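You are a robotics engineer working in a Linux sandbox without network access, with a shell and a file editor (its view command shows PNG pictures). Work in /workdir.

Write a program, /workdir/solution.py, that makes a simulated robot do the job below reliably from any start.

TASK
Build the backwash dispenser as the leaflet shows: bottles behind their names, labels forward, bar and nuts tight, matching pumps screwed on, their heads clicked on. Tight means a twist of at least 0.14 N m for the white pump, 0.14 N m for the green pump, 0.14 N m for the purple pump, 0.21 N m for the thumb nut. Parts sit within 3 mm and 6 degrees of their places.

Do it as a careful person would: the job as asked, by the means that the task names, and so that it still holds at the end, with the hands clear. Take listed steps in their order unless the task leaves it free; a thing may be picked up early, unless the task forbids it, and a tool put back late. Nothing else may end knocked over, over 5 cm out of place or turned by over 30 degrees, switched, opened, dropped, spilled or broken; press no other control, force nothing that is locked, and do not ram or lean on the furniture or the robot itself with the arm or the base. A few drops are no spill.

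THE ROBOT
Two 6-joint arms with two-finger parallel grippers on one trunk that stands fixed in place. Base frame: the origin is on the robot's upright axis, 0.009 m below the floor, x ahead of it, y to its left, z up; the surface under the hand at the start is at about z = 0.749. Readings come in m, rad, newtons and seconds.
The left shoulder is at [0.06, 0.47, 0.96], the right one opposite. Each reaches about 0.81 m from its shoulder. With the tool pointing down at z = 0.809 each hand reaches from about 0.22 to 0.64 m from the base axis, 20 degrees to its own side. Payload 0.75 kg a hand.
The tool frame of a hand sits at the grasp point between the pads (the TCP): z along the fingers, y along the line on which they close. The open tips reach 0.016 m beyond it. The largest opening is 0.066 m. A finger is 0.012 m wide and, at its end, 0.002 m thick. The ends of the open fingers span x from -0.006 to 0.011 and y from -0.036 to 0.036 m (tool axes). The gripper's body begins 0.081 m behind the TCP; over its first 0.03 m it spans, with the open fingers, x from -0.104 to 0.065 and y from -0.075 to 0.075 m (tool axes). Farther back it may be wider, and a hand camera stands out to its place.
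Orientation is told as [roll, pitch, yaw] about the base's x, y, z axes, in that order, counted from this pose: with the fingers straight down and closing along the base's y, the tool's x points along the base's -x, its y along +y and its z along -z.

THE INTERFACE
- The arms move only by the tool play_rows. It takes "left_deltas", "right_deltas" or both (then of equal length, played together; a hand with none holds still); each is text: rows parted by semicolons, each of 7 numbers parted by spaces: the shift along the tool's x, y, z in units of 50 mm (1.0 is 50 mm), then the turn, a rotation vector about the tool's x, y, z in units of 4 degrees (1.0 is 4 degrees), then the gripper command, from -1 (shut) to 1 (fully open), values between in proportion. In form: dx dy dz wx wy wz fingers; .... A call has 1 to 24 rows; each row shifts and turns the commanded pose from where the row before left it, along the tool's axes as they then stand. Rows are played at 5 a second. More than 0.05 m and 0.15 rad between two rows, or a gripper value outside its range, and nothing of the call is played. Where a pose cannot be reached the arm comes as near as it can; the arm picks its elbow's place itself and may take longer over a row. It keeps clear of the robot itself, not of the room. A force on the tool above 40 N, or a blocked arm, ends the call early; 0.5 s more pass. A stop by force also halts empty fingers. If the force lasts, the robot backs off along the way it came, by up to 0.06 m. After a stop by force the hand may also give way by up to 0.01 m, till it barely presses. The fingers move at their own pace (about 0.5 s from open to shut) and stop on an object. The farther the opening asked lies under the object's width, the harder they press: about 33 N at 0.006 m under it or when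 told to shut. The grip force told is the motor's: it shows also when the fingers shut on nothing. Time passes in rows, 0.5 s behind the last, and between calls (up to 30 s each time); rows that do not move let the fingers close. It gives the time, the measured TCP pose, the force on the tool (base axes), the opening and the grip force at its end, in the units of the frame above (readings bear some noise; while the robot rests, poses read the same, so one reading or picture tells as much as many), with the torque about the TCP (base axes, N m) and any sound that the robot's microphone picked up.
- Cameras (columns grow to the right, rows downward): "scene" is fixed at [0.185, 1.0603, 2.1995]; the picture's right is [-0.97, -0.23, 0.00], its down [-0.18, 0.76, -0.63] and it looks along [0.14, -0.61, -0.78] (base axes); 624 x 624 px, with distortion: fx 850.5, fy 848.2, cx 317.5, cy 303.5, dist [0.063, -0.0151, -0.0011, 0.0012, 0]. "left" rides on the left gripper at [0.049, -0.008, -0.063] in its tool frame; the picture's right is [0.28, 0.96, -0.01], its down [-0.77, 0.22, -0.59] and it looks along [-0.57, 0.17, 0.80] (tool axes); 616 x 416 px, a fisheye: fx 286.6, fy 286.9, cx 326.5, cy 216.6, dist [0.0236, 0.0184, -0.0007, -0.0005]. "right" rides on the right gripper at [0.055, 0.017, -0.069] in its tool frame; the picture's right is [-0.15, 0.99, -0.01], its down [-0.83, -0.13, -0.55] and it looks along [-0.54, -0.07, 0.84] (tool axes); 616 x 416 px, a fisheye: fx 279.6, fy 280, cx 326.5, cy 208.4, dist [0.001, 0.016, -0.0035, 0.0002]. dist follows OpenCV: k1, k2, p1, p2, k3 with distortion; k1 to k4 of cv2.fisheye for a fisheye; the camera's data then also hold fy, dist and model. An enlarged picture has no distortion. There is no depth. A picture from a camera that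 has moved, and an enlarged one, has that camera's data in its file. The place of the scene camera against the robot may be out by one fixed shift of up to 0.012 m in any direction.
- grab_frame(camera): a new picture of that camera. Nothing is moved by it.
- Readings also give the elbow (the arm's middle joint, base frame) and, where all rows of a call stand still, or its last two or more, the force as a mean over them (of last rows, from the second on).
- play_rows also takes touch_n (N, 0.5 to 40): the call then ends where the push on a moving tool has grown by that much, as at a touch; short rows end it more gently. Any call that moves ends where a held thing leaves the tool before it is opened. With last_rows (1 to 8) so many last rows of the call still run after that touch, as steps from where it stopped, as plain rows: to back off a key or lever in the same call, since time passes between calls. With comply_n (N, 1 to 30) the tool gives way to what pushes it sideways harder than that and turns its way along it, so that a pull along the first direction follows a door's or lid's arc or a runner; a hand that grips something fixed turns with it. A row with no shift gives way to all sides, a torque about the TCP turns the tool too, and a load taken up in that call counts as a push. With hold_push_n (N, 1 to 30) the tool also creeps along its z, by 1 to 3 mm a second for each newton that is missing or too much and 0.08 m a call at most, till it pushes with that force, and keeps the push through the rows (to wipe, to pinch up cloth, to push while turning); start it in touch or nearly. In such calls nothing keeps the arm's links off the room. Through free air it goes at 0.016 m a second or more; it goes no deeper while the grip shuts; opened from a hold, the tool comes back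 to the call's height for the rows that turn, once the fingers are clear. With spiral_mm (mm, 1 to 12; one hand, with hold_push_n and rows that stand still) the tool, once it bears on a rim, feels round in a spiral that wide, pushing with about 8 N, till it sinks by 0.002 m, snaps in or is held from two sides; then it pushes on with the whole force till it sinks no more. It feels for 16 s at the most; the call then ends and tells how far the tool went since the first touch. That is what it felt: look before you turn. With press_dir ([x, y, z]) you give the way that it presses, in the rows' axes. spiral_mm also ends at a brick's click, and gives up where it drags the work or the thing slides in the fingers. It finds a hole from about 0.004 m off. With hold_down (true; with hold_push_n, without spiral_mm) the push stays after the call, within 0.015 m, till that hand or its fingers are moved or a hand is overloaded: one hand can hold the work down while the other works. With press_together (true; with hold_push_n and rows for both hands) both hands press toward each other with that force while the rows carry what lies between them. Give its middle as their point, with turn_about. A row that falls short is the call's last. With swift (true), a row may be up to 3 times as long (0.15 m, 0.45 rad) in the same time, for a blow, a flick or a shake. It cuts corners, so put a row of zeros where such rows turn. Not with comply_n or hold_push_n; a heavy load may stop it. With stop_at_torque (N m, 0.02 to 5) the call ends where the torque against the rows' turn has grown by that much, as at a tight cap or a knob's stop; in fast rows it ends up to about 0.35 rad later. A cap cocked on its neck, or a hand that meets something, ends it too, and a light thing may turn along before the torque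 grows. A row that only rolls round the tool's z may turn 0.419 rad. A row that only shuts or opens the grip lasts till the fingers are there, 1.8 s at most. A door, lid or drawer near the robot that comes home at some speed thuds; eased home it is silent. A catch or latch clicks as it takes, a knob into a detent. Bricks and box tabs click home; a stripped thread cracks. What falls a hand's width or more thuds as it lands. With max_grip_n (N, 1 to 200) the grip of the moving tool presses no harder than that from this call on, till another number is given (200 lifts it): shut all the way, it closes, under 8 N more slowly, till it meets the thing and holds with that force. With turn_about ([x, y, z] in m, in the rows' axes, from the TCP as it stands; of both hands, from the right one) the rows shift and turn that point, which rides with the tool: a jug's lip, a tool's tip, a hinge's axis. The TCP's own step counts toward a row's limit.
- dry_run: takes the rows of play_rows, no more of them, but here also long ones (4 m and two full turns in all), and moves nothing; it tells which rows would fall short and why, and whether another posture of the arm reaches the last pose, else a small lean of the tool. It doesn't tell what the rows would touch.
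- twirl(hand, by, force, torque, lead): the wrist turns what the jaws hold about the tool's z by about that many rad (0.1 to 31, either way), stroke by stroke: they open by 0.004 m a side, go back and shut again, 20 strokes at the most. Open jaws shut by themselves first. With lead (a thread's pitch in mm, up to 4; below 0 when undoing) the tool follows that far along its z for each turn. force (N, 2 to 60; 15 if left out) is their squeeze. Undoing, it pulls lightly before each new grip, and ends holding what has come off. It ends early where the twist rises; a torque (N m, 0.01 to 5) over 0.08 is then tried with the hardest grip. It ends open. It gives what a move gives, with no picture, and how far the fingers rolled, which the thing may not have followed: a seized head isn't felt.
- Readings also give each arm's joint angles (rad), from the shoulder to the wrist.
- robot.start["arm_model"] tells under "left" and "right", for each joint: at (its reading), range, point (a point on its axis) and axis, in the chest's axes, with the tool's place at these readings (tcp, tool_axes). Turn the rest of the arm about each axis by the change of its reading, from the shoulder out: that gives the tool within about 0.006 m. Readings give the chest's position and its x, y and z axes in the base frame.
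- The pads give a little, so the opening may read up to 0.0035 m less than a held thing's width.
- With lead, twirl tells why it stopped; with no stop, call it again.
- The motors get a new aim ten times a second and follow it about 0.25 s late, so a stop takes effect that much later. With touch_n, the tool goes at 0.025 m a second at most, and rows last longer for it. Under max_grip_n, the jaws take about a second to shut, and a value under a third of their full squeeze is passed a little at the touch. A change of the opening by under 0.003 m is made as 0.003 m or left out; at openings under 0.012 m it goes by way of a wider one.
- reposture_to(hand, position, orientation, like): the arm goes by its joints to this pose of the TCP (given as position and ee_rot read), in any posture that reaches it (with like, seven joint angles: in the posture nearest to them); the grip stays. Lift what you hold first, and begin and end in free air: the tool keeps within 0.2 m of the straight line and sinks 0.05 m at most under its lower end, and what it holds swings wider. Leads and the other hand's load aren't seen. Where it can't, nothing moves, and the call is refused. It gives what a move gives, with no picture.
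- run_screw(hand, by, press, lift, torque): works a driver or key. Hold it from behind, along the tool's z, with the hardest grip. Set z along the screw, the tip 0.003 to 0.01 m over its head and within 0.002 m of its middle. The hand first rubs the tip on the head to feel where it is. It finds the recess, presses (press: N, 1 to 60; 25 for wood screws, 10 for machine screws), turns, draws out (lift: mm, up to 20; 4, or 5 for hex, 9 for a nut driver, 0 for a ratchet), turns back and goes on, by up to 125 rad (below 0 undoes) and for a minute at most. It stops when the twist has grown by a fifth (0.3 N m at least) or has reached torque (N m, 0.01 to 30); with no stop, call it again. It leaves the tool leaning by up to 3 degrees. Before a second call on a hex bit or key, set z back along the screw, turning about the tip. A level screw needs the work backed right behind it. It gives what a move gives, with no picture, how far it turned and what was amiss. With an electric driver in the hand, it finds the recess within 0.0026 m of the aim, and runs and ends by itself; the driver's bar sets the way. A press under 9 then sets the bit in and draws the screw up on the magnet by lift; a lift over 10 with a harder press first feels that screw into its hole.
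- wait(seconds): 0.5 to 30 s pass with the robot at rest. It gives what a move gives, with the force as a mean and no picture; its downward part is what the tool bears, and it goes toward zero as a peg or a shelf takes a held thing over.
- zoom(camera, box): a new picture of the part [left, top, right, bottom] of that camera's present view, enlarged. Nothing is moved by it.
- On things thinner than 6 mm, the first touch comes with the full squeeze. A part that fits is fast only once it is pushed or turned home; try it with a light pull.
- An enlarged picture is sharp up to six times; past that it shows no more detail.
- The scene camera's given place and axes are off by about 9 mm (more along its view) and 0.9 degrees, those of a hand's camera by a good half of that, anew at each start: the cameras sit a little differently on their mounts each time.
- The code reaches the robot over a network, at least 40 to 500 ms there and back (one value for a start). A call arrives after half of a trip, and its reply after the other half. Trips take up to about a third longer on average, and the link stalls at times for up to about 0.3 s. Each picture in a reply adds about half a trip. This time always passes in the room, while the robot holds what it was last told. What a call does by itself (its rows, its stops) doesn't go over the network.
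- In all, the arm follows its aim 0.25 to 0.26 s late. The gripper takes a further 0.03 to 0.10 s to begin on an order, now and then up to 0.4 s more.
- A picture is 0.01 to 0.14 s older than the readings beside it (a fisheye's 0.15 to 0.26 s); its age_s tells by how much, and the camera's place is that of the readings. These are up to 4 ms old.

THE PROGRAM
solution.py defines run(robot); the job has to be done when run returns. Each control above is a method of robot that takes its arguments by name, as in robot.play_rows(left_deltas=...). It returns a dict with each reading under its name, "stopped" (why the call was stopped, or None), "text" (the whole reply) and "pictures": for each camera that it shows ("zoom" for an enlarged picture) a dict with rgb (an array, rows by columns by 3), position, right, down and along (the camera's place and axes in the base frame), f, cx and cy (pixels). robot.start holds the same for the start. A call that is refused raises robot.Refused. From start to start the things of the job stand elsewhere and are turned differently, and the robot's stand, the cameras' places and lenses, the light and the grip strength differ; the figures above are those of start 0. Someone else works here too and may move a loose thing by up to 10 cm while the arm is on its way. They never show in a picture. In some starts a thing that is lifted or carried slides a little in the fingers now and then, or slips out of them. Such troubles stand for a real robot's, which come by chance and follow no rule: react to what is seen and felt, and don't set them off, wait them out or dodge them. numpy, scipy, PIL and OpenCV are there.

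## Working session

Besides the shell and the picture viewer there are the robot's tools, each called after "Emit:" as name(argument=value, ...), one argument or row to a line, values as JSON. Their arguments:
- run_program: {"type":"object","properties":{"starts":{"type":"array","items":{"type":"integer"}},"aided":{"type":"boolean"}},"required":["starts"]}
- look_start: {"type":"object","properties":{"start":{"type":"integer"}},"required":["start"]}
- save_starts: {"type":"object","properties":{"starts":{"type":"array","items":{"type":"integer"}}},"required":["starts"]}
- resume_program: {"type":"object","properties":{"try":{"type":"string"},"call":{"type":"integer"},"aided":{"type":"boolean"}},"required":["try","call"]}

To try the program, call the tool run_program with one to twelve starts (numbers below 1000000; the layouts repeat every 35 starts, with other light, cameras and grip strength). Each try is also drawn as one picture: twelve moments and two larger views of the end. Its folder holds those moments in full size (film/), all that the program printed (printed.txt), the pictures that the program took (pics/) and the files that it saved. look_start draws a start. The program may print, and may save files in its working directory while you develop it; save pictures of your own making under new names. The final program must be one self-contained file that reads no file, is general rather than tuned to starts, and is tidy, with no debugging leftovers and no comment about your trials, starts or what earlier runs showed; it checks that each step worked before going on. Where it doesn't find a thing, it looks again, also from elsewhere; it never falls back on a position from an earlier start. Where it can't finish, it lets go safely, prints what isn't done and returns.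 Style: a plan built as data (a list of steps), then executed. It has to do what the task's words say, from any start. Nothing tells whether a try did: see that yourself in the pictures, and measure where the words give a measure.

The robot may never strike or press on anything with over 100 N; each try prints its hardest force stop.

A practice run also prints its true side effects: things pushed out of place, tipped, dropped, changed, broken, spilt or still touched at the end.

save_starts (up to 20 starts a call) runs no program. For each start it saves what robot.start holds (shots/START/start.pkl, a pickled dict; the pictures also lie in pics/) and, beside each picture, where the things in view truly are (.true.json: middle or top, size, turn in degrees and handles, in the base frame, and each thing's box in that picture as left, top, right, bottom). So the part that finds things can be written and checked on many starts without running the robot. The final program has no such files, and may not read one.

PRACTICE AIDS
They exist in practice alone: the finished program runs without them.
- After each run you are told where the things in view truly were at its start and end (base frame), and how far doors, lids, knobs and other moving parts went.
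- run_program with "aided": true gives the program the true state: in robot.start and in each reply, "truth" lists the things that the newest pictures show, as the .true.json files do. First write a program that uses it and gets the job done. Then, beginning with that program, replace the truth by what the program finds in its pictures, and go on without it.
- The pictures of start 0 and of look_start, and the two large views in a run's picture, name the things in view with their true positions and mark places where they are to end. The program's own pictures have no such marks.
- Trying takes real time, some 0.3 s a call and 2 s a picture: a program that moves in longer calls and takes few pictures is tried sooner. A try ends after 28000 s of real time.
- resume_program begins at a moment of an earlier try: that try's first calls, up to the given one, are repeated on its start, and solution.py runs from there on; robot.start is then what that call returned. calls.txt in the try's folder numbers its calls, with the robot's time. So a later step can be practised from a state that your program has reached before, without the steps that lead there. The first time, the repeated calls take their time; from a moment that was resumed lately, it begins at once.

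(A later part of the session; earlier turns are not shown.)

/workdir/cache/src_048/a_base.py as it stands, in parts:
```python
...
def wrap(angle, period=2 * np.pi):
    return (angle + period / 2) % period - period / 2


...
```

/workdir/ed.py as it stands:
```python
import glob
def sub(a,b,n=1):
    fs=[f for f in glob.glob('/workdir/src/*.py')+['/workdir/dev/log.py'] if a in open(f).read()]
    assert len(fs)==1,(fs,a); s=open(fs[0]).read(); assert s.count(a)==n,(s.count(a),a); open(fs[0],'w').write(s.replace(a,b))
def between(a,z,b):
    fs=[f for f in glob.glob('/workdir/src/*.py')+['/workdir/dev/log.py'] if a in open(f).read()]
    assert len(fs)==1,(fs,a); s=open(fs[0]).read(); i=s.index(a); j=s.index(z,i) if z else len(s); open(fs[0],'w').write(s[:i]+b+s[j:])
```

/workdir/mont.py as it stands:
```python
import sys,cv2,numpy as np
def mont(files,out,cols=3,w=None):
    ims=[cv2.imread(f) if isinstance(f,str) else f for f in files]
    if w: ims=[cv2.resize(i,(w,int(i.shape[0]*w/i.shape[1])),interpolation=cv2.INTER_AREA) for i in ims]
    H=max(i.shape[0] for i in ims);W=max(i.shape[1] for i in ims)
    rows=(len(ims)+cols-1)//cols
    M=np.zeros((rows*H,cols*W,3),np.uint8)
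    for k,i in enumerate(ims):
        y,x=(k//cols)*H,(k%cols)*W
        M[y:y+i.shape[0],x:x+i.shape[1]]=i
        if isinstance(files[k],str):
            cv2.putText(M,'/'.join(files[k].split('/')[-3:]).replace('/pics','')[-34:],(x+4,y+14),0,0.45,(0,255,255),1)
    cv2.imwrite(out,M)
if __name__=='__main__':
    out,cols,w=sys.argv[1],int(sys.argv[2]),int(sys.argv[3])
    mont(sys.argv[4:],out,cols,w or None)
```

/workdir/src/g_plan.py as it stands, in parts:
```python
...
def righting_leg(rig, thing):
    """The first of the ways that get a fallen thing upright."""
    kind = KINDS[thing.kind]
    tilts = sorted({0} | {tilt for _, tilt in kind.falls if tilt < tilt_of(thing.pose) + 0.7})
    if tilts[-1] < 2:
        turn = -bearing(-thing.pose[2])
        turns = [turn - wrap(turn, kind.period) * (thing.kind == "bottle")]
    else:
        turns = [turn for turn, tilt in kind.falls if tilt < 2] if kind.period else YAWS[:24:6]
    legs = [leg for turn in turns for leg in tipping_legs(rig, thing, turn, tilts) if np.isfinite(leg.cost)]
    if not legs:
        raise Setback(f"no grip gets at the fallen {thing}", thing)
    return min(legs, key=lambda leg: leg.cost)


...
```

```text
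While trying to screw the white pump tight: no grip gets at the fallen white pump.
While trying to screw the white pump tight: no grip gets at the fallen white pump.
While trying to screw the white pump tight: no grip gets at the fallen white pump.
While trying to screw the white pump tight: no grip gets at the fallen white pump.
GIVEUP white pump
While trying to screw the purple pump tight: the purple pump slipped out of the fingers.
While trying to click the green head on: the green head slipped out of the fingers.

start 31: the program ran to its end; ended at 341 s after 146 calls; force stops 0; side effects: none; picture: runs/049_start31/film.png
truly, at the start (base frame, m): dispenser base middle [0.519, 0.004, 0.813], turned -177.0 degrees; white shampoo bottle middle [0.614, 0.421, 0.811], turned -67.0 degrees; green conditioner bottle middle [0.602, 0.317, 0.811], turned 170.0 degrees; purple toner bottle middle [0.524, 0.391, 0.811], turned -71.0 degrees; locking bar middle [0.43, 0.353, 0.763], turned 124.0 degrees; white pump middle [0.659, -0.281, 0.829], turned -113.0 degrees; white pump head middle [0.447, -0.127, 0.759], turned 111.0 degrees; green pump middle [0.638, -0.343, 0.829], turned 132.0 degrees; green pump head middle [0.539, -0.196, 0.759], turned -72.0 degrees; purple pump middle [0.68, -0.218, 0.829], turned -131.0 degrees; purple pump head middle [0.511, -0.262, 0.759], turned -85.0 degrees; thumb nut middle [0.482, -0.373, 0.756], turned 9.0 degrees; thumb nut middle [0.433, -0.237, 0.756], turned -92.0 degrees; bar rest middle [0.432, 0.358, 0.754], turned -74.0 degrees
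truly, at the end (base frame, m): dispenser base middle [0.519, 0.004, 0.813], turned -177.0 degrees; white shampoo bottle middle [0.614, 0.421, 0.811], turned -67.0 degrees; green conditioner bottle middle [0.602, 0.317, 0.811], turned 170.0 degrees; purple toner bottle middle [0.524, 0.391, 0.811], turned -71.0 degrees; locking bar middle [0.43, 0.353, 0.763], turned 124.0 degrees; white pump middle [0.659, -0.281, 0.829], turned -113.0 degrees; white pump head middle [0.447, -0.127, 0.759], turned 111.0 degrees; green pump middle [0.638, -0.343, 0.829], turned 132.0 degrees; green pump head middle [0.539, -0.196, 0.759], turned -72.0 degrees; purple pump middle [0.68, -0.218, 0.829], turned -131.0 degrees; purple pump head middle [0.511, -0.262, 0.759], turned -85.0 degrees; thumb nut middle [0.482, -0.373, 0.756], turned 9.0 degrees; thumb nut middle [0.433, -0.237, 0.756], turned -92.0 degrees
Stopped: the white bottle is nowhere to be seen. Not done: find the parts; find the bottles' labels; bring the base within reach; read the names on the base; stand the white bottle behind its name; stand the green bottle behind its name; stand the purple bottle behind its name; lay the locking bar on; screw thumb nut 1 tight; screw thumb nut 2 tight; screw the white pump tight; screw the green pump tight; screw the purple pump tight; click the white head on; click the green head on; click the purple head on

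start 32: the program ran to its end; ended at 2871 s after 1652 calls; force stops 0; side effects: none; picture: runs/049_start32/film.png
truly, at the start (base frame, m): dispenser base middle [0.485, -0.047, 0.804], turned 20.0 degrees; white shampoo bottle middle [0.583, 0.234, 0.803], turned -88.0 degrees; green conditioner bottle middle [0.601, 0.318, 0.803], turned -125.0 degrees; purple toner bottle middle [0.605, 0.432, 0.803], turned -119.0 degrees; locking bar middle [0.424, 0.261, 0.755], turned 81.0 degrees; white pump middle [0.631, -0.335, 0.82], turned -125.0 degrees; white pump head middle [0.513, -0.243, 0.751], turned -13.0 degrees; green pump middle [0.65, -0.399, 0.82], turned -1.0 degrees; green pump head middle [0.45, -0.417, 0.751], turned -56.0 degrees; purple pump middle [0.613, -0.272, 0.82], turned -75.0 degrees; purple pump head middle [0.359, -0.335, 0.751], turned 154.0 degrees; thumb nut middle [0.338, -0.269, 0.747], turned -39.0 degrees; thumb nut middle [0.323, -0.208, 0.747], turned -104.0 degrees; bar rest middle [0.426, 0.256, 0.746], turned -111.0 degrees; pump stand middle [0.631, -0.335, 0.793], turned -74.0 degrees
truly, at the end (base frame, m): dispenser base middle [0.345, -0.023, 0.804], turned 101.0 degrees; white shampoo bottle middle [0.361, -0.101, 0.816], turned 101.0 degrees; green conditioner bottle middle [0.346, -0.024, 0.816], turned 100.0 degrees; purple toner bottle middle [0.33, 0.056, 0.816], turned 102.0 degrees; locking bar middle [0.345, -0.024, 0.853], turned -79.0 degrees; white pump middle [0.392, -0.202, 0.757], turned -83.0 degrees; white pump head middle [0.513, -0.243, 0.751], turned -13.0 degrees; green pump middle [0.346, -0.024, 0.845], turned 45.0 degrees; green pump head middle [0.357, -0.022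, 0.916], turned 101.0 degrees; purple pump middle [0.689, 0.162, 0.76], turned -174.0 degrees; purple pump head middle [0.356, -0.341, 0.751], turned 164.0 degrees; thumb nut middle [0.373, -0.168, 0.87], turned -34.0 degrees; thumb nut middle [0.317, 0.121, 0.87], turned -64.0 degrees
While trying to bring the base within reach: the nut slipped out of the fingers.
While trying to bring the base within reach: something is in the way of the purple head.
While trying to screw the white pump tight: the white pump slipped out of the fingers.
solution.py:103: RuntimeWarning: invalid value encountered in scalar remainder
  return (angle + period / 2) % period - period / 2
While trying to screw the white pump tight: no grip gets at the fallen white pump.
While trying to screw the white pump tight: no grip gets at the fallen white pump.
While trying to screw the white pump tight: no grip gets at the fallen white pump.
While trying to screw the white pump tight: no grip gets at the fallen white pump.
While trying to screw the white pump tight: no grip gets at the fallen white pump.
While trying to screw the white pump tight: no grip gets at the fallen white pump.
While trying to screw the white pump tight: no grip gets at the fallen white pump.
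GIVEUP white pump
While trying to screw the green pump tight: the green pump slipped out of the fingers.
While trying to screw the purple pump tight: the purple pump slipped out of the fingers.
GIVEUP purple pump
While trying to click the green head on: the green head slipped out of the fingers.

start 33: the program ran to its end; ended at 3076 s after 1780 calls; force stops 0; side effects: none; picture: runs/049_start33/film.png
truly, at the start (base frame, m): dispenser base middle [0.473, 0.011, 0.808], turned 177.0 degrees; white shampoo bottle middle [0.526, 0.185, 0.806], turned -42.0 degrees; green conditioner bottle middle [0.636, 0.39, 0.806], turned 170.0 degrees; purple toner bottle middle [0.619, 0.266, 0.806], turned 86.0 degrees; locking bar middle [0.429, 0.264, 0.764], turned 78.0 degrees; white pump middle [0.472, -0.323, 0.822], turned 173.0 degrees; white pump head middle [0.312, -0.266, 0.76], turned 65.0 degrees; green pump middle [0.513, -0.366, 0.822], turned 70.0 degrees; green pump head middle [0.398, -0.227, 0.76], turned 94.0 degrees; purple pump middle [0.555, -0.409, 0.822], turned -65.0 degrees; purple pump head middle [0.262, -0.389, 0.76], turned -80.0 degrees; thumb nut middle [0.354, -0.139, 0.756], turned -65.0 degrees; thumb nut middle [0.447, -0.198, 0.756], turned -59.0 degrees; bar rest middle [0.425, 0.261, 0.755], turned -112.0 degrees; pump stand middle [0.513, -0.366, 0.798], turned -46.0 degrees
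truly, at the end (base frame, m): dispenser base middle [0.315, -0.025, 0.808], turned -95.0 degrees; white shampoo bottle middle [0.322, 0.047, 0.818], turned -95.0 degrees; green conditioner bottle middle [0.315, -0.025, 0.818], turned -95.0 degrees; purple toner bottle middle [0.309, -0.098, 0.818], turned -95.0 degrees; locking bar middle [0.314, -0.024, 0.851], turned 85.0 degrees; white pump middle [0.499, -0.171, 0.765], turned 119.0 degrees; white pump head middle [0.312, -0.266, 0.76], turned 65.0 degrees; green pump middle [0.315, -0.025, 0.844], turned -173.0 degrees; green pump head middle [0.304, -0.023, 0.908], turned -96.0 degrees; purple pump middle [0.309, -0.098, 0.844], turned -41.0 degrees; purple pump head middle [0.298, -0.096, 0.908], turned -96.0 degrees; thumb nut middle [0.303, -0.157, 0.866], turned 95.0 degrees; thumb nut middle [0.397, -0.462, 0.763], turned 2.0 degrees
While trying to bring the base within reach: the nut slipped out of the fingers.
While trying to lay the locking bar on: the bar slipped out of the fingers.
While trying to screw thumb nut 1 tight: the nut slipped out of the fingers.
solution.py:103: RuntimeWarning: invalid value encountered in scalar remainder
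  return (angle + period / 2) % period - period / 2
While trying to screw thumb nut 1 tight: no grip gets at the fallen nut.
While trying to screw thumb nut 1 tight: no grip gets at the fallen nut.
While trying to screw thumb nut 1 tight: no grip gets at the fallen nut.
While trying to screw thumb nut 1 tight: no grip gets at the fallen nut.
While trying to screw thumb nut 1 tight: no grip gets at the fallen nut.
While trying to screw thumb nut 1 tight: no grip gets at the fallen nut.
While trying to screw thumb nut 1 tight: no grip gets at the fallen nut.
GIVEUP nut
While trying to screw the white pump tight: the white pump slipped out of the fingers.
While trying to screw the white pump tight: no grip gets at the fallen white pump.
While trying to screw the white pump tight: no grip gets at the fallen white pump.
While trying to screw the white pump tight: no grip gets at the fallen white pump.
While trying to screw the white pump tight: no grip gets at the fallen white pump.
While trying to screw the white pump tight: no grip gets at the fallen white pump.
While trying to screw the white pump tight: no grip gets at the fallen white pump.
While trying to screw the white pump tight: no grip gets at the fallen white pump.
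GIVEUP white pump
While trying to screw the green pump tight: the green pump slipped out of the fingers.
While trying to screw the purple pump tight: the purple pump slipped out of the fingers.
While trying to click the purple head on: the purple head slipped out of the fingers.

start 34: the program ran to its end; ended at 2180 s after 1256 calls; force stops 0; side effects: none; picture: runs/049_start34/film.png
truly, at the start (base frame, m): dispenser base middle [0.493, -0.002, 0.792], turned -96.0 degrees; white shampoo bottle middle [0.562, 0.223, 0.791], turned 65.0 degrees; green conditioner bottle middle [0.596, 0.327, 0.791], turned 103.0 degrees; purple toner bottle middle [0.552, 0.423, 0.791], turned -69.0 degrees; locking bar middle [0.419, 0.19, 0.747], turned 84.0 degrees; white pump middle [0.556, -0.296, 0.807], turned -177.0 degrees; white pump head middle [0.449, -0.28, 0.743], turned -85.0 degrees; green pump middle [0.612, -0.406, 0.807], turned 6.0 degrees; green pump head middle [0.449, -0.223, 0.743], turned -101.0 degrees; purple pump middle [0.584, -0.351, 0.807], turned 17.0 degrees; purple pump head middle [0.332, -0.348, 0.743], turned -159.0 degrees; thumb nut middle [0.346, -0.158, 0.74], turned -63.0 degrees; thumb nut middle [0.285, -0.287, 0.74], turned -104.0 degrees; bar rest middle [0.417, 0.188, 0.738], turned -103.0 degrees; pump stand middle [0.584, -0.351, 0.782], turned -63.0 degrees
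truly, at the end (base frame, m): dispenser base middle [0.324, -0.03, 0.792], turned -94.0 degrees; white shampoo bottle middle [0.33, 0.044, 0.803], turned -94.0 degrees; green conditioner bottle middle [0.325, -0.03, 0.803], turned -94.0 degrees; purple toner bottle middle [0.318, -0.104, 0.803], turned -94.0 degrees; locking bar middle [0.323, -0.031, 0.837], turned 86.0 degrees; white pump middle [0.33, 0.044, 0.83], turned -135.0 degrees; white pump head middle [0.322, 0.093, 0.853], turned 123.0 degrees; green pump middle [0.325, -0.03, 0.83], turned 62.0 degrees; green pump head middle [0.314, -0.029, 0.895], turned -94.0 degrees; purple pump middle [0.578, 0.128, 0.748], turned -81.0 degrees; purple pump head middle [0.332, -0.348, 0.743], turned -159.0 degrees; thumb nut middle [0.334, 0.106, 0.854], turned 165.0 degrees; thumb nut middle [0.314, -0.166, 0.854], turned 117.0 degrees
While trying to bring the base within reach: the bar slipped out of the fingers.
While trying to screw the purple pump tight: the purple pump slipped out of the fingers.
solution.py:103: RuntimeWarning: invalid value encountered in scalar remainder
  return (angle + period / 2) % period - period / 2
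While trying to screw the purple pump tight: no grip gets at the fallen purple pump.
While trying to screw the purple pump tight: no grip gets at the fallen purple pump.
While trying to screw the purple pump tight: no grip gets at the fallen purple pump.
While trying to screw the purple pump tight: no grip gets at the fallen purple pump.
While trying to screw the purple pump tight: no grip gets at the fallen purple pump.
While trying to screw the purple pump tight: no grip gets at the fallen purple pump.
While trying to screw the purple pump tight: no grip gets at the fallen purple pump.
GIVEUP purple pump
While trying to click the white head on: the white head slipped out of the fingers.
While trying to click the white head on: the white head is not where it was.
While trying to click the white head on: no grip gets at the fallen white head.
While trying to click the white head on: no grip gets at the fallen white head.
While trying to click the white head on: no grip gets at the fallen white head.
While trying to click the white head on: no grip gets at the fallen white head.
While trying to click the white head on: no grip gets at the fallen white head.
While trying to click the white head on: no grip gets at the fallen white head.
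GIVEUP white head

start 21: the program ran to its end; ended at 4954 s after 2524 calls; force stops 0; side effects: bw pump green on the floor; picture: runs/049_start21/film.png
truly, at the start (base frame, m): dispenser base middle [0.436, -0.011, 0.797], turned -162.0 degrees; white shampoo bottle middle [0.635, 0.226, 0.796], turned -113.0 degrees; green conditioner bottle middle [0.573, 0.139, 0.796], turned 119.0 degrees; purple toner bottle middle [0.626, 0.325, 0.796], turned -97.0 degrees; locking bar middle [0.383, 0.273, 0.752], turned 87.0 degrees; white pump middle [0.454, -0.34, 0.812], turned -90.0 degrees; white pump head middle [0.33, -0.319, 0.747], turned 105.0 degrees; green pump middle [0.446, -0.402, 0.812], turned 110.0 degrees; green pump head middle [0.271, -0.231, 0.747], turned -26.0 degrees; purple pump middle [0.463, -0.279, 0.812], turned -23.0 degrees; purple pump head middle [0.361, -0.272, 0.747], turned 75.0 degrees; thumb nut middle [0.415, -0.154, 0.744], turned -65.0 degrees; thumb nut middle [0.263, -0.429, 0.744], turned -133.0 degrees; pump stand middle [0.454, -0.34, 0.787], turned -98.0 degrees; bar rest middle [0.385, 0.277, 0.743], turned -87.0 degrees
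truly, at the end (base frame, m): dispenser base middle [0.296, -0.048, 0.797], turned -92.0 degrees; white shampoo bottle middle [0.299, 0.026, 0.808], turned -92.0 degrees; green conditioner bottle middle [0.296, -0.049, 0.808], turned -92.0 degrees; purple toner bottle middle [0.293, -0.123, 0.808], turned -92.0 degrees; locking bar middle [0.296, -0.049, 0.843], turned 88.0 degrees; white pump middle [0.299, 0.026, 0.835], turned -39.0 degrees; white pump head middle [0.288, 0.027, 0.902], turned -92.0 degrees; green pump middle [0.762, 0.045, 0.013], turned 9.0 degrees; green pump head middle [0.418, -0.547, 0.747], turned -95.0 degrees; purple pump middle [0.623, -0.032, 0.753], turned -2.0 degrees; purple pump head middle [0.361, -0.272, 0.747], turned 75.0 degrees; thumb nut middle [0.3, 0.089, 0.859], turned -36.0 degrees; thumb nut middle [0.54, -0.542, 0.751], turned -179.0 degrees
While trying to bring the base within reach: the green head slipped out of the fingers.
While trying to bring the base within reach: the nut slipped out of the fingers.
While trying to screw thumb nut 1 tight: the nut slipped out of the fingers.
solution.py:103: RuntimeWarning: invalid value encountered in scalar remainder
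  return (angle + period / 2) % period - period / 2
While trying to screw thumb nut 1 tight: no grip gets at the fallen nut.
While trying to screw thumb nut 1 tight: no grip gets at the fallen nut.
While trying to screw thumb nut 1 tight: no grip gets at the fallen nut.
While trying to screw thumb nut 1 tight: no grip gets at the fallen nut.
While trying to screw thumb nut 1 tight: no grip gets at the fallen nut.
While trying to screw thumb nut 1 tight: no grip gets at the fallen nut.
While trying to screw thumb nut 1 tight: no grip gets at the fallen nut.
GIVEUP nut
While trying to screw the green pump tight: the green pump slipped out of the fingers.
GIVEUP green pump
While trying to screw the purple pump tight: the purple pump slipped out of the fingers.
While trying to screw the purple pump tight: no grip gets at the fallen purple pump.
While trying to screw the purple pump tight: no grip gets at the fallen purple pump.
While trying to screw the purple pump tight: no grip gets at the fallen purple pump.
While trying to screw the purple pump tight: no grip gets at the fallen purple pump.
While trying to screw the purple pump tight: no grip gets at the fallen purple pump.
While trying to screw the purple pump tight: no grip gets at the fallen purple pump.
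While trying to screw the purple pump tight: no grip gets at the fallen purple pump.
GIVEUP purple pump

start 23: the program ran to its end; ended at 4384 s after 2110 calls; force stops 0; side effects: bw nut1 was dropped, not set down; picture: runs/049_start23/film.png
truly, at the start (base frame, m): dispenser base middle [0.438, -0.034, 0.792], turned 9.0 degrees; white shampoo bottle middle [0.493, 0.347, 0.791], turned -94.0 degrees; green conditioner bottle middle [0.427, 0.078, 0.791], turned -178.0 degrees; purple toner bottle middle [0.586, 0.307, 0.791], turned -137.0 degrees; locking bar middle [0.353, 0.289, 0.75], turned -104.0 degrees; white pump middle [0.452, -0.284, 0.806], turned -18.0 degrees; white pump head middle [0.375, -0.164, 0.745], turned -79.0 degrees; green pump middle [0.459, -0.4, 0.806], turned -160.0 degrees; green pump head middle [0.353, -0.253, 0.745], turned -92.0 degrees; purple pump middle [0.456, -0.342, 0.806], turned 96.0 degrees; purple pump head middle [0.27, -0.325, 0.745], turned -79.0 degrees; thumb nut middle [0.322, -0.191, 0.742], turned -89.0 degrees; thumb nut middle [0.226, -0.225, 0.742], turned -57.0 degrees; pump stand middle [0.456, -0.342, 0.782], turned -86.0 degrees; bar rest middle [0.357, 0.291, 0.741], turned -93.0 degrees
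truly, at the end (base frame, m): dispenser base middle [0.337, -0.014, 0.792], turned -48.0 degrees; white shampoo bottle middle [0.289, 0.039, 0.802], turned -48.0 degrees; green conditioner bottle middle [0.336, -0.014, 0.802], turned -48.0 degrees; purple toner bottle middle [0.384, -0.065, 0.802], turned -48.0 degrees; locking bar middle [0.336, -0.014, 0.835], turned -48.0 degrees; white pump middle [0.391, -0.148, 0.75], turned -16.0 degrees; white pump head middle [0.338, -0.469, 0.745], turned -71.0 degrees; green pump middle [0.491, -0.171, 0.751], turned 31.0 degrees; green pump head middle [0.353, -0.253, 0.745], turned -92.0 degrees; purple pump middle [0.319, -0.119, 0.751], turned 64.0 degrees; purple pump head middle [0.27, -0.325, 0.745], turned -79.0 degrees; thumb nut middle [0.424, -0.11, 0.85], turned -117.0 degrees; thumb nut middle [0.317, -0.176, 0.748], turned -133.0 degrees
nut 1 tight: no grip gets at the fallen nut.
While trying to screw thumb nut 1 tight: no grip gets at the fallen nut.
While trying to screw thumb nut 1 tight: no grip gets at the fallen nut.
While trying to screw thumb nut 1 tight: no grip gets at the fallen nut.
While trying to screw thumb nut 1 tight: no grip gets at the fallen nut.
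GIVEUP nut
While trying to screw thumb nut 2 tight: the nut slipped out of the fingers.
While trying to screw the white pump tight: the white pump slipped out of the fingers.
While trying to screw the white pump tight: no grip gets at the fallen white pump.
While trying to screw the white pump tight: no grip gets at the fallen white pump.
While trying to screw the white pump tight: no grip gets at the fallen white pump.
While trying to screw the white pump tight: no grip gets at the fallen white pump.
While trying to screw the white pump tight: no grip gets at the fallen white pump.
While trying to screw the white pump tight: no grip gets at the fallen white pump.
While trying to screw the white pump tight: no grip gets at the fallen white pump.
GIVEUP white pump
While trying to screw the green pump tight: the green pump slipped out of the fingers.
While trying to screw the green pump tight: no grip gets at the fallen green pump.
While trying to screw the green pump tight: no grip gets at the fallen green pump.
While trying to screw the green pump tight: no grip gets at the fallen green pump.
While trying to screw the green pump tight: no grip gets at the fallen green pump.
While trying to screw the green pump tight: no grip gets at the fallen green pump.
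While trying to screw the green pump tight: no grip gets at the fallen green pump.
While trying to screw the green pump tight: no grip gets at the fallen green pump.
GIVEUP green pump
While trying to screw the purple pump tight: the purple pump slipped out of the fingers.
While trying to screw the purple pump tight: no grip gets at the fallen purple pump.
While trying to screw the purple pump tight: no grip gets at the fallen purple pump.
While trying to screw the purple pump tight: no grip gets at the fallen purple pump.
While trying to screw the purple pump tight: no grip gets at the fallen purple pump.
While trying to screw the purple pump tight: no grip gets at the fallen purple pump.
While trying to screw the purple pump tight: no grip gets at the fallen purple pump.
While trying to screw the purple pump tight: no grip gets at the fallen purple pump.
GIVEUP purple pump

start 10: the program ran to its end; ended at 3235 s after 1909 calls; force stops 0; side effects: bw pump green was dropped, not set down; picture: runs/049_start10/film.png
truly, at the start (base frame, m): dispenser base middle [0.47, -0.015, 0.793], turned -81.0 degrees; white shampoo bottle middle [0.333, 0.335, 0.792], turned -100.0 degrees; green conditioner bottle middle [0.472, 0.227, 0.792], turned -74.0 degrees; purple toner bottle middle [0.564, 0.414, 0.792], turned -113.0 degrees; locking bar middle [0.288, 0.147, 0.749], turned 95.0 degrees; white pump middle [0.522, -0.352, 0.808], turned 58.0 degrees; white pump head middle [0.257, -0.255, 0.744], turned -53.0 degrees; green pump middle [0.561, -0.4, 0.808], turned -20.0 degrees; green pump head middle [0.234, -0.314, 0.744], turned -103.0 degrees; purple pump middle [0.484, -0.305, 0.808], turned 14.0 degrees; purple pump head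 middle [0.371, -0.447, 0.744], turned -58.0 degrees; thumb nut middle [0.304, -0.088, 0.741], turned -107.0 degrees; thumb nut middle [0.352, -0.239, 0.741], turned -113.0 degrees; bar rest middle [0.29, 0.149, 0.74], turned -102.0 degrees; pump stand middle [0.522, -0.352, 0.783], turned -51.0 degrees; leaflet middle [0.715, -0.054, 0.865], turned -74.0 degrees
truly, at the end (base frame, m): 
While trying to stand the white bottle behind its name: the white bottle slipped out of the fingers.
While trying to stand the green bottle behind its name: the green bottle slipped out of the fingers.
While trying to screw thumb nut 2 tight: the nut slipped out of the fingers.
GIVEUP nut
While trying to screw the green pump tight: the green pump slipped out of the fingers.
solution.py:103: RuntimeWarning: invalid value encountered in scalar remainder
  return (angle + period / 2) % period - period / 2
While trying to screw the green pump tight: no grip gets at the fallen green pump.
While trying to screw the green pump tight: no grip gets at the fallen green pump.
While trying to screw the green pump tight: no grip gets at the fallen green pump.
While trying to screw the green pump tight: no grip gets at the fallen green pump.
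While trying to screw the green pump tight: no grip gets at the fallen green pump.
While trying to screw the green pump tight: no grip gets at the fallen green pump.
While trying to screw the green pump tight: no grip gets at the fallen green pump.
GIVEUP green pump
While trying to click the purple head on: the purple head slipped out of the fingers.
While trying to click the purple head on: no grip gets at the fallen purple head.
While trying to click the purple head on: no grip gets at the fallen purple head.
While trying to click the purple head on: no grip gets at the fallen purple head.
While trying to click the purple head on: no grip gets at the fallen purple head.
While trying to click the purple head on: no grip gets at the fallen purple head.
While trying to click the purple head on: no grip gets at the fallen purple head.
While trying to click the purple head on: no grip gets at the fallen purple head.
GIVEUP purple head

start 5: the program ran to its end; ended at 3430 s after 1875 calls; force stops 0; side effects: none; picture: runs/049_start5/film.png
truly, at the start (base frame, m): dispenser base middle [0.479, -0.022, 0.807], turned 0.0 degrees; white shampoo bottle middle [0.566, 0.235, 0.805], turned 144.0 degrees; green conditioner bottle middle [0.506, 0.072, 0.805], turned -123.0 degrees; purple toner bottle middle [0.532, 0.345, 0.805], turned -106.0 degrees; locking bar middle [0.435, 0.317, 0.762], turned 87.0 degrees; white pump middle [0.616, -0.332, 0.822], turned 60.0 degrees; white pump head middle [0.395, -0.419, 0.757], turned -60.0 degrees; green pump middle [0.607, -0.393, 0.822], turned -116.0 degrees; green pump head middle [0.403, -0.32, 0.757], turned 48.0 degrees; purple pump middle [0.598, -0.455, 0.822], turned 120.0 degrees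; purple pump head middle [0.495, -0.215, 0.757], turned -127.0 degrees; thumb nut middle [0.356, -0.125, 0.753], turned -9.0 degrees; thumb nut middle [0.383, -0.219, 0.753], turned 153.0 degrees; pump stand middle [0.607, -0.393, 0.796], turned -99.0 degrees; bar rest middle [0.44, 0.32, 0.753], turned -93.0 degrees
truly, at the end (base frame, m): dispenser base middle [0.353, -0.039, 0.807], turned 95.0 degrees; white shampoo bottle middle [0.359, -0.114, 0.817], turned 96.0 degrees; green conditioner bottle middle [0.353, -0.04, 0.817], turned 95.0 degrees; purple toner bottle middle [0.348, 0.035, 0.817], turned 95.0 degrees; locking bar middle [0.353, -0.04, 0.852], turned -85.0 degrees; white pump middle [0.359, -0.114, 0.844], turned 94.0 degrees; white pump head middle [0.37, -0.119, 0.912], turned 96.0 degrees; green pump middle [0.469, -0.002, 0.762], turned 48.0 degrees; green pump head middle [0.403, -0.32, 0.757], turned 48.0 degrees; purple pump middle [0.348, 0.035, 0.844], turned 179.0 degrees; purple pump head middle [0.358, 0.036, 0.912], turned 96.0 degrees; thumb nut middle [0.365, -0.176, 0.868], turned -66.0 degrees; thumb nut middle [0.341, 0.098, 0.868], turned -9.0 degrees
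While trying to stand the purple bottle behind its name: the purple bottle slipped out of the fingers.
While trying to lay the locking bar on: the bar slipped out of the fingers.
While trying to screw thumb nut 1 tight: the nut is not where it was.
While trying to screw the green pump tight: the green pump slipped out of the fingers.
solution.py:103: RuntimeWarning: invalid value encountered in scalar remainder
  return (angle + period / 2) % period - period / 2
While trying to screw the green pump tight: no grip gets at the fallen green pump.
While trying to screw the green pump tight: no grip gets at the fallen green pump.
While trying to screw the green pump tight: no grip gets at the fallen green pump.
While trying to screw the green pump tight: no grip gets at the fallen green pump.
While trying to screw the green pump tight: no grip gets at the fallen green pump.
While trying to screw the green pump tight: no grip gets at the fallen green pump.
While trying to screw the green pump tight: no grip gets at the fallen green pump.
GIVEUP green pump
While trying to click the white head on: the white head slipped out of the fingers.
GIVEUP white head
While trying to click the purple head on: the purple head slipped out of the fingers.
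```

```bash
cd /workdir && cat > /tmp/e.py <<'E'
from ed import *
sub('''        turns = [turn - wrap(turn, kind.period) * (thing.kind == "bottle")]
''','''        turns = [turn - wrap(turn, kind.period) if thing.kind == "bottle" else turn]
''')
E
PYTHONPATH=. python3 /tmp/e.py; ./lg 049 31 0 200 'found|EXC|look_for'; ls runs/049_start31/pics | sed -n '1,200p' | tr '\n' ' ' | cut -c1-900; sed -n 95,170p src/e_fit.py
```

```text
40 look_for
144 found base [513. 4.9 747.2] y2.3 t0.0 s1.062
144 found bar [425.5 353.2 759.4] y123.6 t0.0 s1.062
144 found nut [426.1 -236.2 749.5] y-0.0 t0.0 s1.062
144 found nut [474.6 -372.5 748.9] y0.0 t0.0 s1.062
144 found green bottle [610. 420.2 748.4] y21.6 t0.0 s1.062
144 found purple bottle [519.7 390.2 748.] y17.3 t0.0 s1.062
144 found white pump [651.4 -281.1 854.5] y0.0 t0.0 s1.062
144 found green pump [630.1 -343.3 854.4] y-0.0 t0.0 s1.062
144 found purple pump [672.6 -218.9 854.5] y0.0 t0.0 s1.062
144 found green head [429.5 -130.1 748.8] y109.2 t0.0 s1.062
144 found purple head [515.1 -260.3 748.4] y-84.9 t0.0 s1.062
144 EXC Failed the white bottle is nowhere to be seen
000_left.json 000_left.png 000_right.json 000_right.png 000_scene.json 000_scene.png 004_zoom.json 004_zoom.png 006_zoom.json 006_zoom.png 009_zoom.json 009_zoom.png 011_zoom.json 011_zoom.png 014_zoom.json 014_zoom.png 016_zoom.json 016_zoom.png 019_zoom.json 019_zoom.png 021_zoom.json 021_zoom.png 028_zoom.json 028_zoom.png 030_zoom.json 030_zoom.png 033_zoom.json 033_zoom.png 035_zoom.json 035_zoom.png 038_zoom.json 038_zoom.png 040_zoom.json 040_zoom.png 043_zoom.json 043_zoom.png 045_zoom.json 045_zoom.png 049_zoom.json 049_zoom.png 050_zoom.json 050_zoom.png 054_zoom.json 054_zoom.png 056_zoom.json 056_zoom.png 059_zoom.json 059_zoom.png 061_zoom.json 061_zoom.png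 067_zoom.json 067_zoom.png 069_zoom.json 069_zoom.png 072_zoom.json 072_zoom.png 074_zoom.json 074_zoom.png 078_zoom.json 078_zoom.png 079_zoom.json 079_zoom.png 080_zoom.json 080_zoom.png 081_zoom.json 081_zoom.png 082_z
            weight = clear / (1 + (offset / noise) ** 2) / (1.5 * noise) ** 2
            effect = effect @ spread
            normal, pull = normal + effect.T * weight @ effect, pull + effect.T @ (weight * offset)
            borne += detail * np.sum(clear * np.exp(-(offset / (2 * noise)) ** 2))
            expected += detail * len(clear)
        amounts, support = amounts + np.linalg.solve(normal, pull), borne / expected
    outlines(amounts)
    return support


class Overhead:
    """The edges of several views, laid over one another on level planes. They agree where an edge has that height."""

    CELL = 0.002
    CORNER = np.array([0.1, -0.72])
    CELLS = (384, 720)

    def __init__(self, views):
        self.views, self.spectra = views, {}
        self.places = self.CORNER + self.CELL * np.stack(np.indices(self.CELLS), -1)

    def flat(self, view, z):
        """The view's picture on the plane at height z, and how much it counts in each cell."""
        image, free = (view.from_above(image, [*self.CORNER, z], self.CELL, self.CELLS) for image in (view.log, view.free))
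        way = np.insert(self.places[4::8, 4::8], 2, z, axis=-1) - view.eye
        detail = np.clip(0.001 * view.f * -way[..., 2] / norm(way) ** 2, 0, 1) * (way @ view.pose[:3, 2] > 0.02)
        return image, free * cv2.resize(np.float32(detail ** 2), self.CELLS[::-1])

    def edges(self, z):
        """For each cell a complex number: its size is the edge's clearness, its angle twice the edge's direction."""
        total, weights = np.zeros(self.CELLS, np.complex64), 0.3
        for view in self.views:
            image, weight = self.flat(view, z)
            gx, gy = (cv2.Sobel(image, -1, *order, scale=1 / 8) for order in ((0, 1), (1, 0)))
            xx, yy, xy = (cv2.transform(product, np.ones((1, 3))) for product in (gx * gx, gy * gy, gx * gy))
            share = weight / (xx + yy + (2 * FAINT) ** 2)
            total.real += (yy - xx) * share
            total.imag -= 2 * xy * share
            weights = weights + weight
        return total / weights

    def candidates(self, kind, stance, size):
        """Likely poses of a kind of thing, best first: the stance, turned about the upright and shifted about."""
        shape, sky = KINDS[kind].shape, 10 * stance[2, :3]
        period = KINDS[kind].period if abs(stance[2, 2]) > 0.9 else 2 * np.pi
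        points, tangents = apply(stance, size * shape.edges(sky)), shape.tangents @ stance[:3, :3].T
        on_top = (np.abs(tangents[:, 2]) < 0.6) & ~shape.hides(shape.edges(sky), sky, -0.001)
        layers = np.round((points[on_top, 2].max() - points[:, 2]) / 0.005)
        found, counts = np.unique(layers[on_top], return_counts=True)
        levels = {round(np.median(points[level, 2]), 3): level
                  for level in (on_top & (layers == layer) for layer in found[counts > 0.3 * counts.max()])}
        for z in levels.keys() - self.spectra.keys():
            self.spectra[z] = fft.fft2(self.edges(z))
        strokes = (tangents @ [1, 1j, 0]) ** 2
        grain = strokes[np.any(list(levels.values()), axis=0)].mean()
        strokes *= 1 - (abs(sky[2]) < 9) * (strokes * grain.conj()).real  # so that a mere line doesn't pass for it
        best, best_yaw = np.zeros(self.CELLS, np.float32), np.zeros(self.CELLS)
        for yaw in np.arange(0, period + 1e-6, 0.009 / np.ptp(points[:, :2], axis=0).max()):
            spectrum = 0
            for z, level in levels.items():
                cells = np.round(points[level] @ rot_z(yaw).T / self.CELL).astype(int)
                stencil = np.zeros(self.CELLS, np.complex64)
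                np.add.at(stencil, tuple(cells.T[:2]), strokes[level] * np.exp(2j * yaw))
                spectrum = spectrum + self.spectra[z] * fft.fft2(stencil).conj()
            score = fft.ifft2(spectrum).real
            best_yaw[score > best] = yaw
            best = np.maximum(best, score)
        peaks = sorted(zip(*np.nonzero((best == ndimage.maximum_filter(best, 13)) & (best > 0.2 * best.max()))),
                       key=lambda cell: -best[cell])
        return (frame([*self.places[cell], 0], rot_z(best_yaw[cell])) @ stance for cell in peaks)
```

```bash
cd /workdir && python3 mont.py /tmp/m.jpg 4 330 runs/049_start31/pics/{043,045,049,050,054,056,059,061,078,079,080,082}_zoom.png; sed -n '/^class View/,$p' src/b_arm.py
```

```text
class View:
    """An undistorted picture and the pose of its camera. A hand's view also knows of the fingers and their load."""

    def __init__(self, rgb, f, centre, pose, arm=None):
        self.rgb, self.f, self.centre, self.pose = rgb, f, centre, pose
        self.tool, self.carried, self.blinds = None, [], []
        if arm:
            self.tool, self.opening = pose @ inverse(arm.mount), arm.width
            self.carried = [Thing(arm.held.kind, self.tool @ arm.hold, arm.held.size)] if arm.held else []

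    @property
    def eye(self):
        return self.pose[:3, 3]

    def project(self, points):
        p = (np.asarray(points) - self.eye) @ self.pose[:3, :3]
        return p[..., :2] / np.maximum(p[..., 2:], 0.005) * self.f + self.centre

    def rays(self, pixels):
        xy = (np.asarray(pixels) - self.centre) / self.f
        return unit(np.concatenate([xy, np.ones(xy.shape[:-1] + (1,))], -1) @ self.pose[:3, :3].T)

    def from_above(self, image, corner, cell, cells):
        """An image of this view's size, cast onto a level grid."""
        to_camera = self.pose[:3, :3].T @ np.c_[[0, cell, 0], [cell, 0, 0], corner - self.eye]
        warp = np.array([[self.f, 0, self.centre[0]], [0, self.f, self.centre[1]], [0, 0, 1]]) @ to_camera
        return cv2.warpPerspective(image, warp, cells[::-1], flags=cv2.WARP_INVERSE_MAP | cv2.INTER_LINEAR,
                                   borderMode=cv2.BORDER_REPLICATE)

    @cached_property
    def log(self):
        return np.log(cv2.GaussianBlur(self.rgb.astype(np.float32), (0, 0), 0.8) + 20)

    @cached_property
    def free(self):
        """1 where the picture shows the room, 0 on the robot itself and at the border."""
        free, blinds = np.pad(np.ones(np.array(self.rgb.shape[:2]) - 8, np.uint8), 4), self.blinds
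        if self.tool is not None:
            blinds = [apply(self.tool, (FINGER + [0, self.opening / 2, 0]) * [1, side, 1]) for side in (-1, 1)]
        for hull in blinds:
            self.fill(free, hull, 0)
        return free

    def fill(self, mask, hull, value):
        cv2.fillConvexPoly(mask, cv2.convexHull(self.project(hull).astype(np.int32)), value)

    def sees(self, points, things=()):
        seen = (sample(self.free, self.project(points)) > 0) & ((points - self.eye) @ self.pose[:3, 2] > 0.02)
        for thing in [*things, *self.carried]:
            if seen.any():
                seen[seen] = ~thing.hides(points[seen], self.eye)
        return seen


class Photo(View):
    """A view that a camera has just given. Its pose can be worked out anew as the calibration improves."""

    def __init__(self, camera, picture):
        super().__init__(np.ascontiguousarray(picture["rgb"], np.uint8), picture["f"],
                         np.array([picture["cx"], picture["cy"]]) - 0.5, camera.pose, camera.arm)
        self.camera, self.told, self.q = camera, camera_pose(picture), camera.arm and camera.arm.q
        self.blinds = [PLATE] + [hull for arm in camera.bystanders for hull in arm.hulls]
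        self.place()

    def place(self):
        arm = self.camera.arm
        if arm:
            self.tool = arm.pose_at(self.q)
            mount = inverse(arm.chain.pose(self.q)) @ self.told
            mount = nudged(arm.told_mount, 0.5 * gap(arm.told_mount, mount))
            self.pose = self.tool @ nudged(mount, arm.errors[6:12])
        else:
            self.pose = nudged(self.told, self.camera.errors)


class Camera:
    ERROR_SPREAD = np.array([0.015] * 3 + [0.015] * 3)

    def __init__(self, robot, name, arm=None, bystanders=()):
        """A camera that rides on an arm, or a fixed one in whose view the bystanding arms may be."""
        self.robot, self.name, self.arm, self.bystanders = robot, name, arm, bystanders
        picture = robot.start["pictures"][name]
        self.size = np.array(picture["rgb"].shape[1::-1])
        self.focal = np.array([picture["f"], picture.get("fy", picture["f"])])
        self.centre = np.array([picture["cx"], picture["cy"]])
        self.bend = np.array(picture.get("dist", [0.0, 0.0]))[:2]
        self.fisheye = picture.get("model") == "fisheye"
        self.told = camera_pose(picture)
        self.errors = np.zeros(6)

    @property
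    def pose(self):
        return self.arm.pose @ self.arm.mount if self.arm else nudged(self.told, self.errors)

    def pixels(self, points):
        """Where points lie in the camera's plain, distorted picture."""
        p = apply(inverse(self.pose), points)
        radius = np.arctan2(norm(p[:, :2]), p[:, 2])
        radius = np.minimum(radius, 1.3) if self.fisheye else np.tan(np.minimum(radius, 0.9))
        radius = radius * (1 + self.bend[0] * radius ** 2 + self.bend[1] * radius ** 4)
        return unit(p[:, :2]) * radius[:, None] * self.focal + self.centre

    def zoom(self, middle, half):
        half = np.clip(half, 40, self.size.min() / 2 - 1)
        limit = np.minimum(self.size / 2, 235) if self.fisheye else self.size / 2
        middle = np.clip(middle, self.size / 2 - limit + half, self.size / 2 + limit - half)
        box = [int(round(v)) for v in (*(middle - half), *(middle + half))]
        return Photo(self, self.robot.zoom(camera=self.name, box=box)["pictures"]["zoom"])

    def preview(self, tool):
        """A blank view, to tell what would show with the hand at that pose."""
        return View(np.zeros((160, 160, 3), np.uint8), 100, np.array([80, 80]), tool @ self.arm.mount, self.arm)

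    def wide(self):
        return self.zoom(self.size / 2, 190 if self.fisheye else 1000)

    def look(self, points):
        """An enlarged picture that takes in the points."""
        pixels = np.clip(self.pixels(points), 0, self.size)
        low, high = pixels.min(0), pixels.max(0)
        return self.zoom((low + high) / 2, (high - low).max() / 2)

    def look_at(self, thing, margin):
        return self.look((thing.outer(thing.shape.points[::3])[:, None] + margin * STAR).reshape(-1, 3))
```

View /tmp/m.jpg

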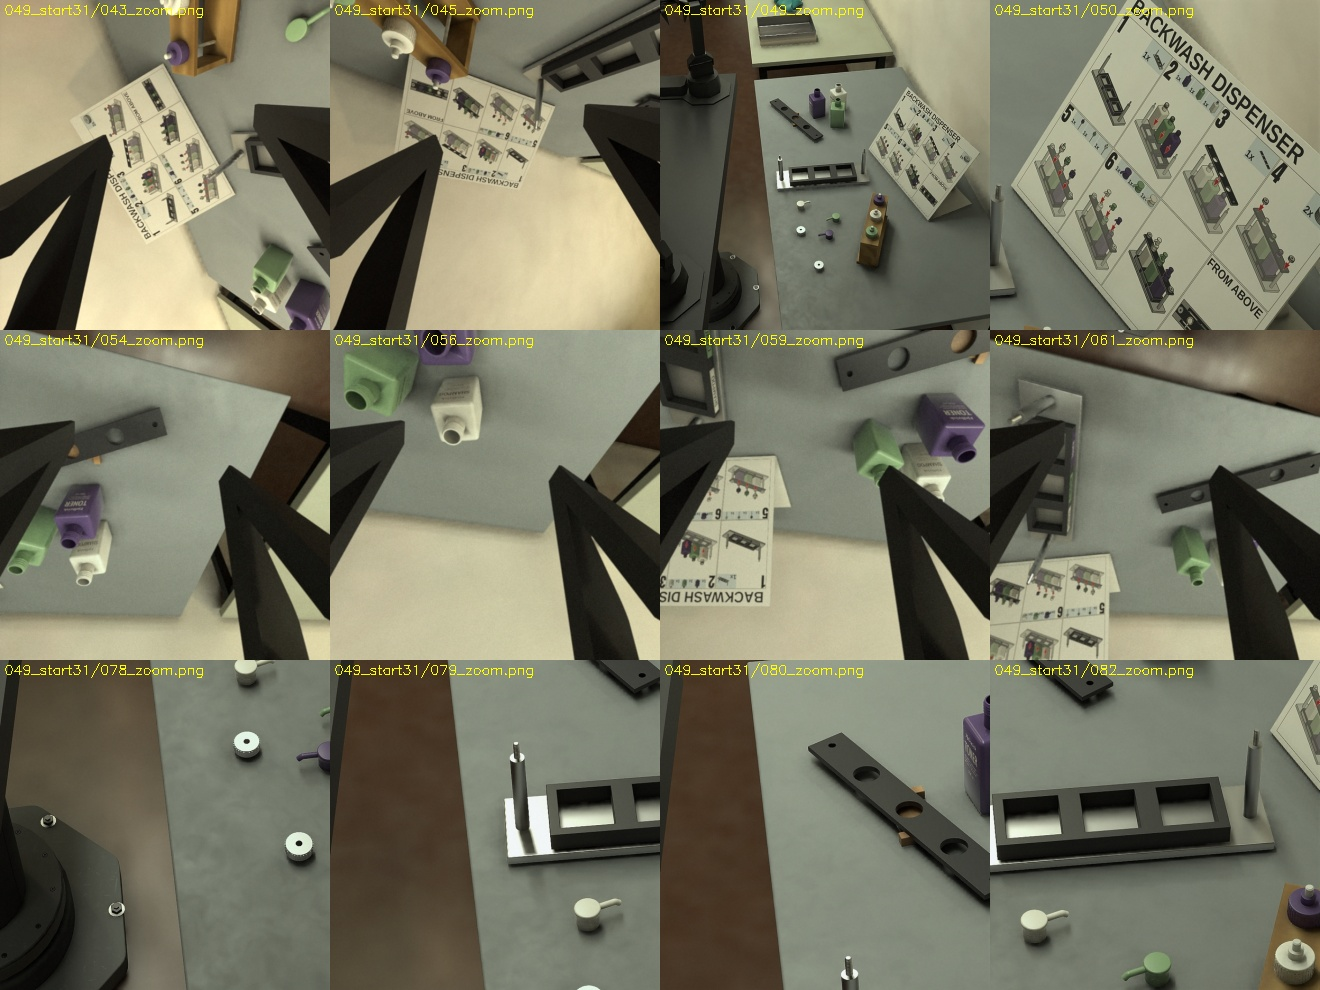

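```bash
cd /workdir && sed -n 1,22p exp/cases.py; ls runs | awk -F_ '{print $1}' | uniq -c | tail -12 | tr '\n' ' '
```

```text
# builds offline cases (first survey after each drop) from runs
exec(open('/workdir/exp/ck.py').read())
import json,re,os
def case_views(rig,d,lo,hi):
    calls=[int(l.split()[0]) for l in open(d+'/calls.txt') if 'zoom' in l]; fs=sorted(glob.glob(d+'/pics/*zoom.json'),key=lambda f:int(f.split('/')[-1].split('_')[0])); V=[]
    for n,f in zip(calls[-len(fs):],fs):
        if lo<n and len(V)<hi:
            p=json.load(open(f)); p['rgb']=cv2.imread(f[:-4]+'png')[...,::-1]
            if p['position'][2]>1.4: cam=rig.scene
            else:
                a=rig.arms[len(V)>=4]; g=camera_pose(p)@inverse(a.told_mount); a.q=a.chain.solve(g,a.solve(g) if a.solve(g) is not None else a.q); a.width=W[len(V)>=4]; cam=a.camera
            V.append(Photo(cam,p))
    return V
for d in sorted(sum([glob.glob('/workdir/runs/%s_start*'%a) for a in sys.argv[1:]],[])):
    s=d.split('start')[-1]; trail=pickle.load(open(d+'/trail.pkl','rb')); lost=None
    for l in open(d+'/log.txt'):
        if not l[0].isdigit(): continue
        n=int(l.split('/')[0]); t=float(l.split()[0].split('/')[1])
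        if ' STEP ' in l: tk=t; lost=None
        m=re.search(r' pick (.*?) (left|right)',l)
        if m: hand=m[2]
        m=re.search(r'the (.*) slipped',l)
      8 037      12 038       1 039       6 040       1 041       8 042       1 044      12 045       1 046      12 047      12 048      12 049 
```

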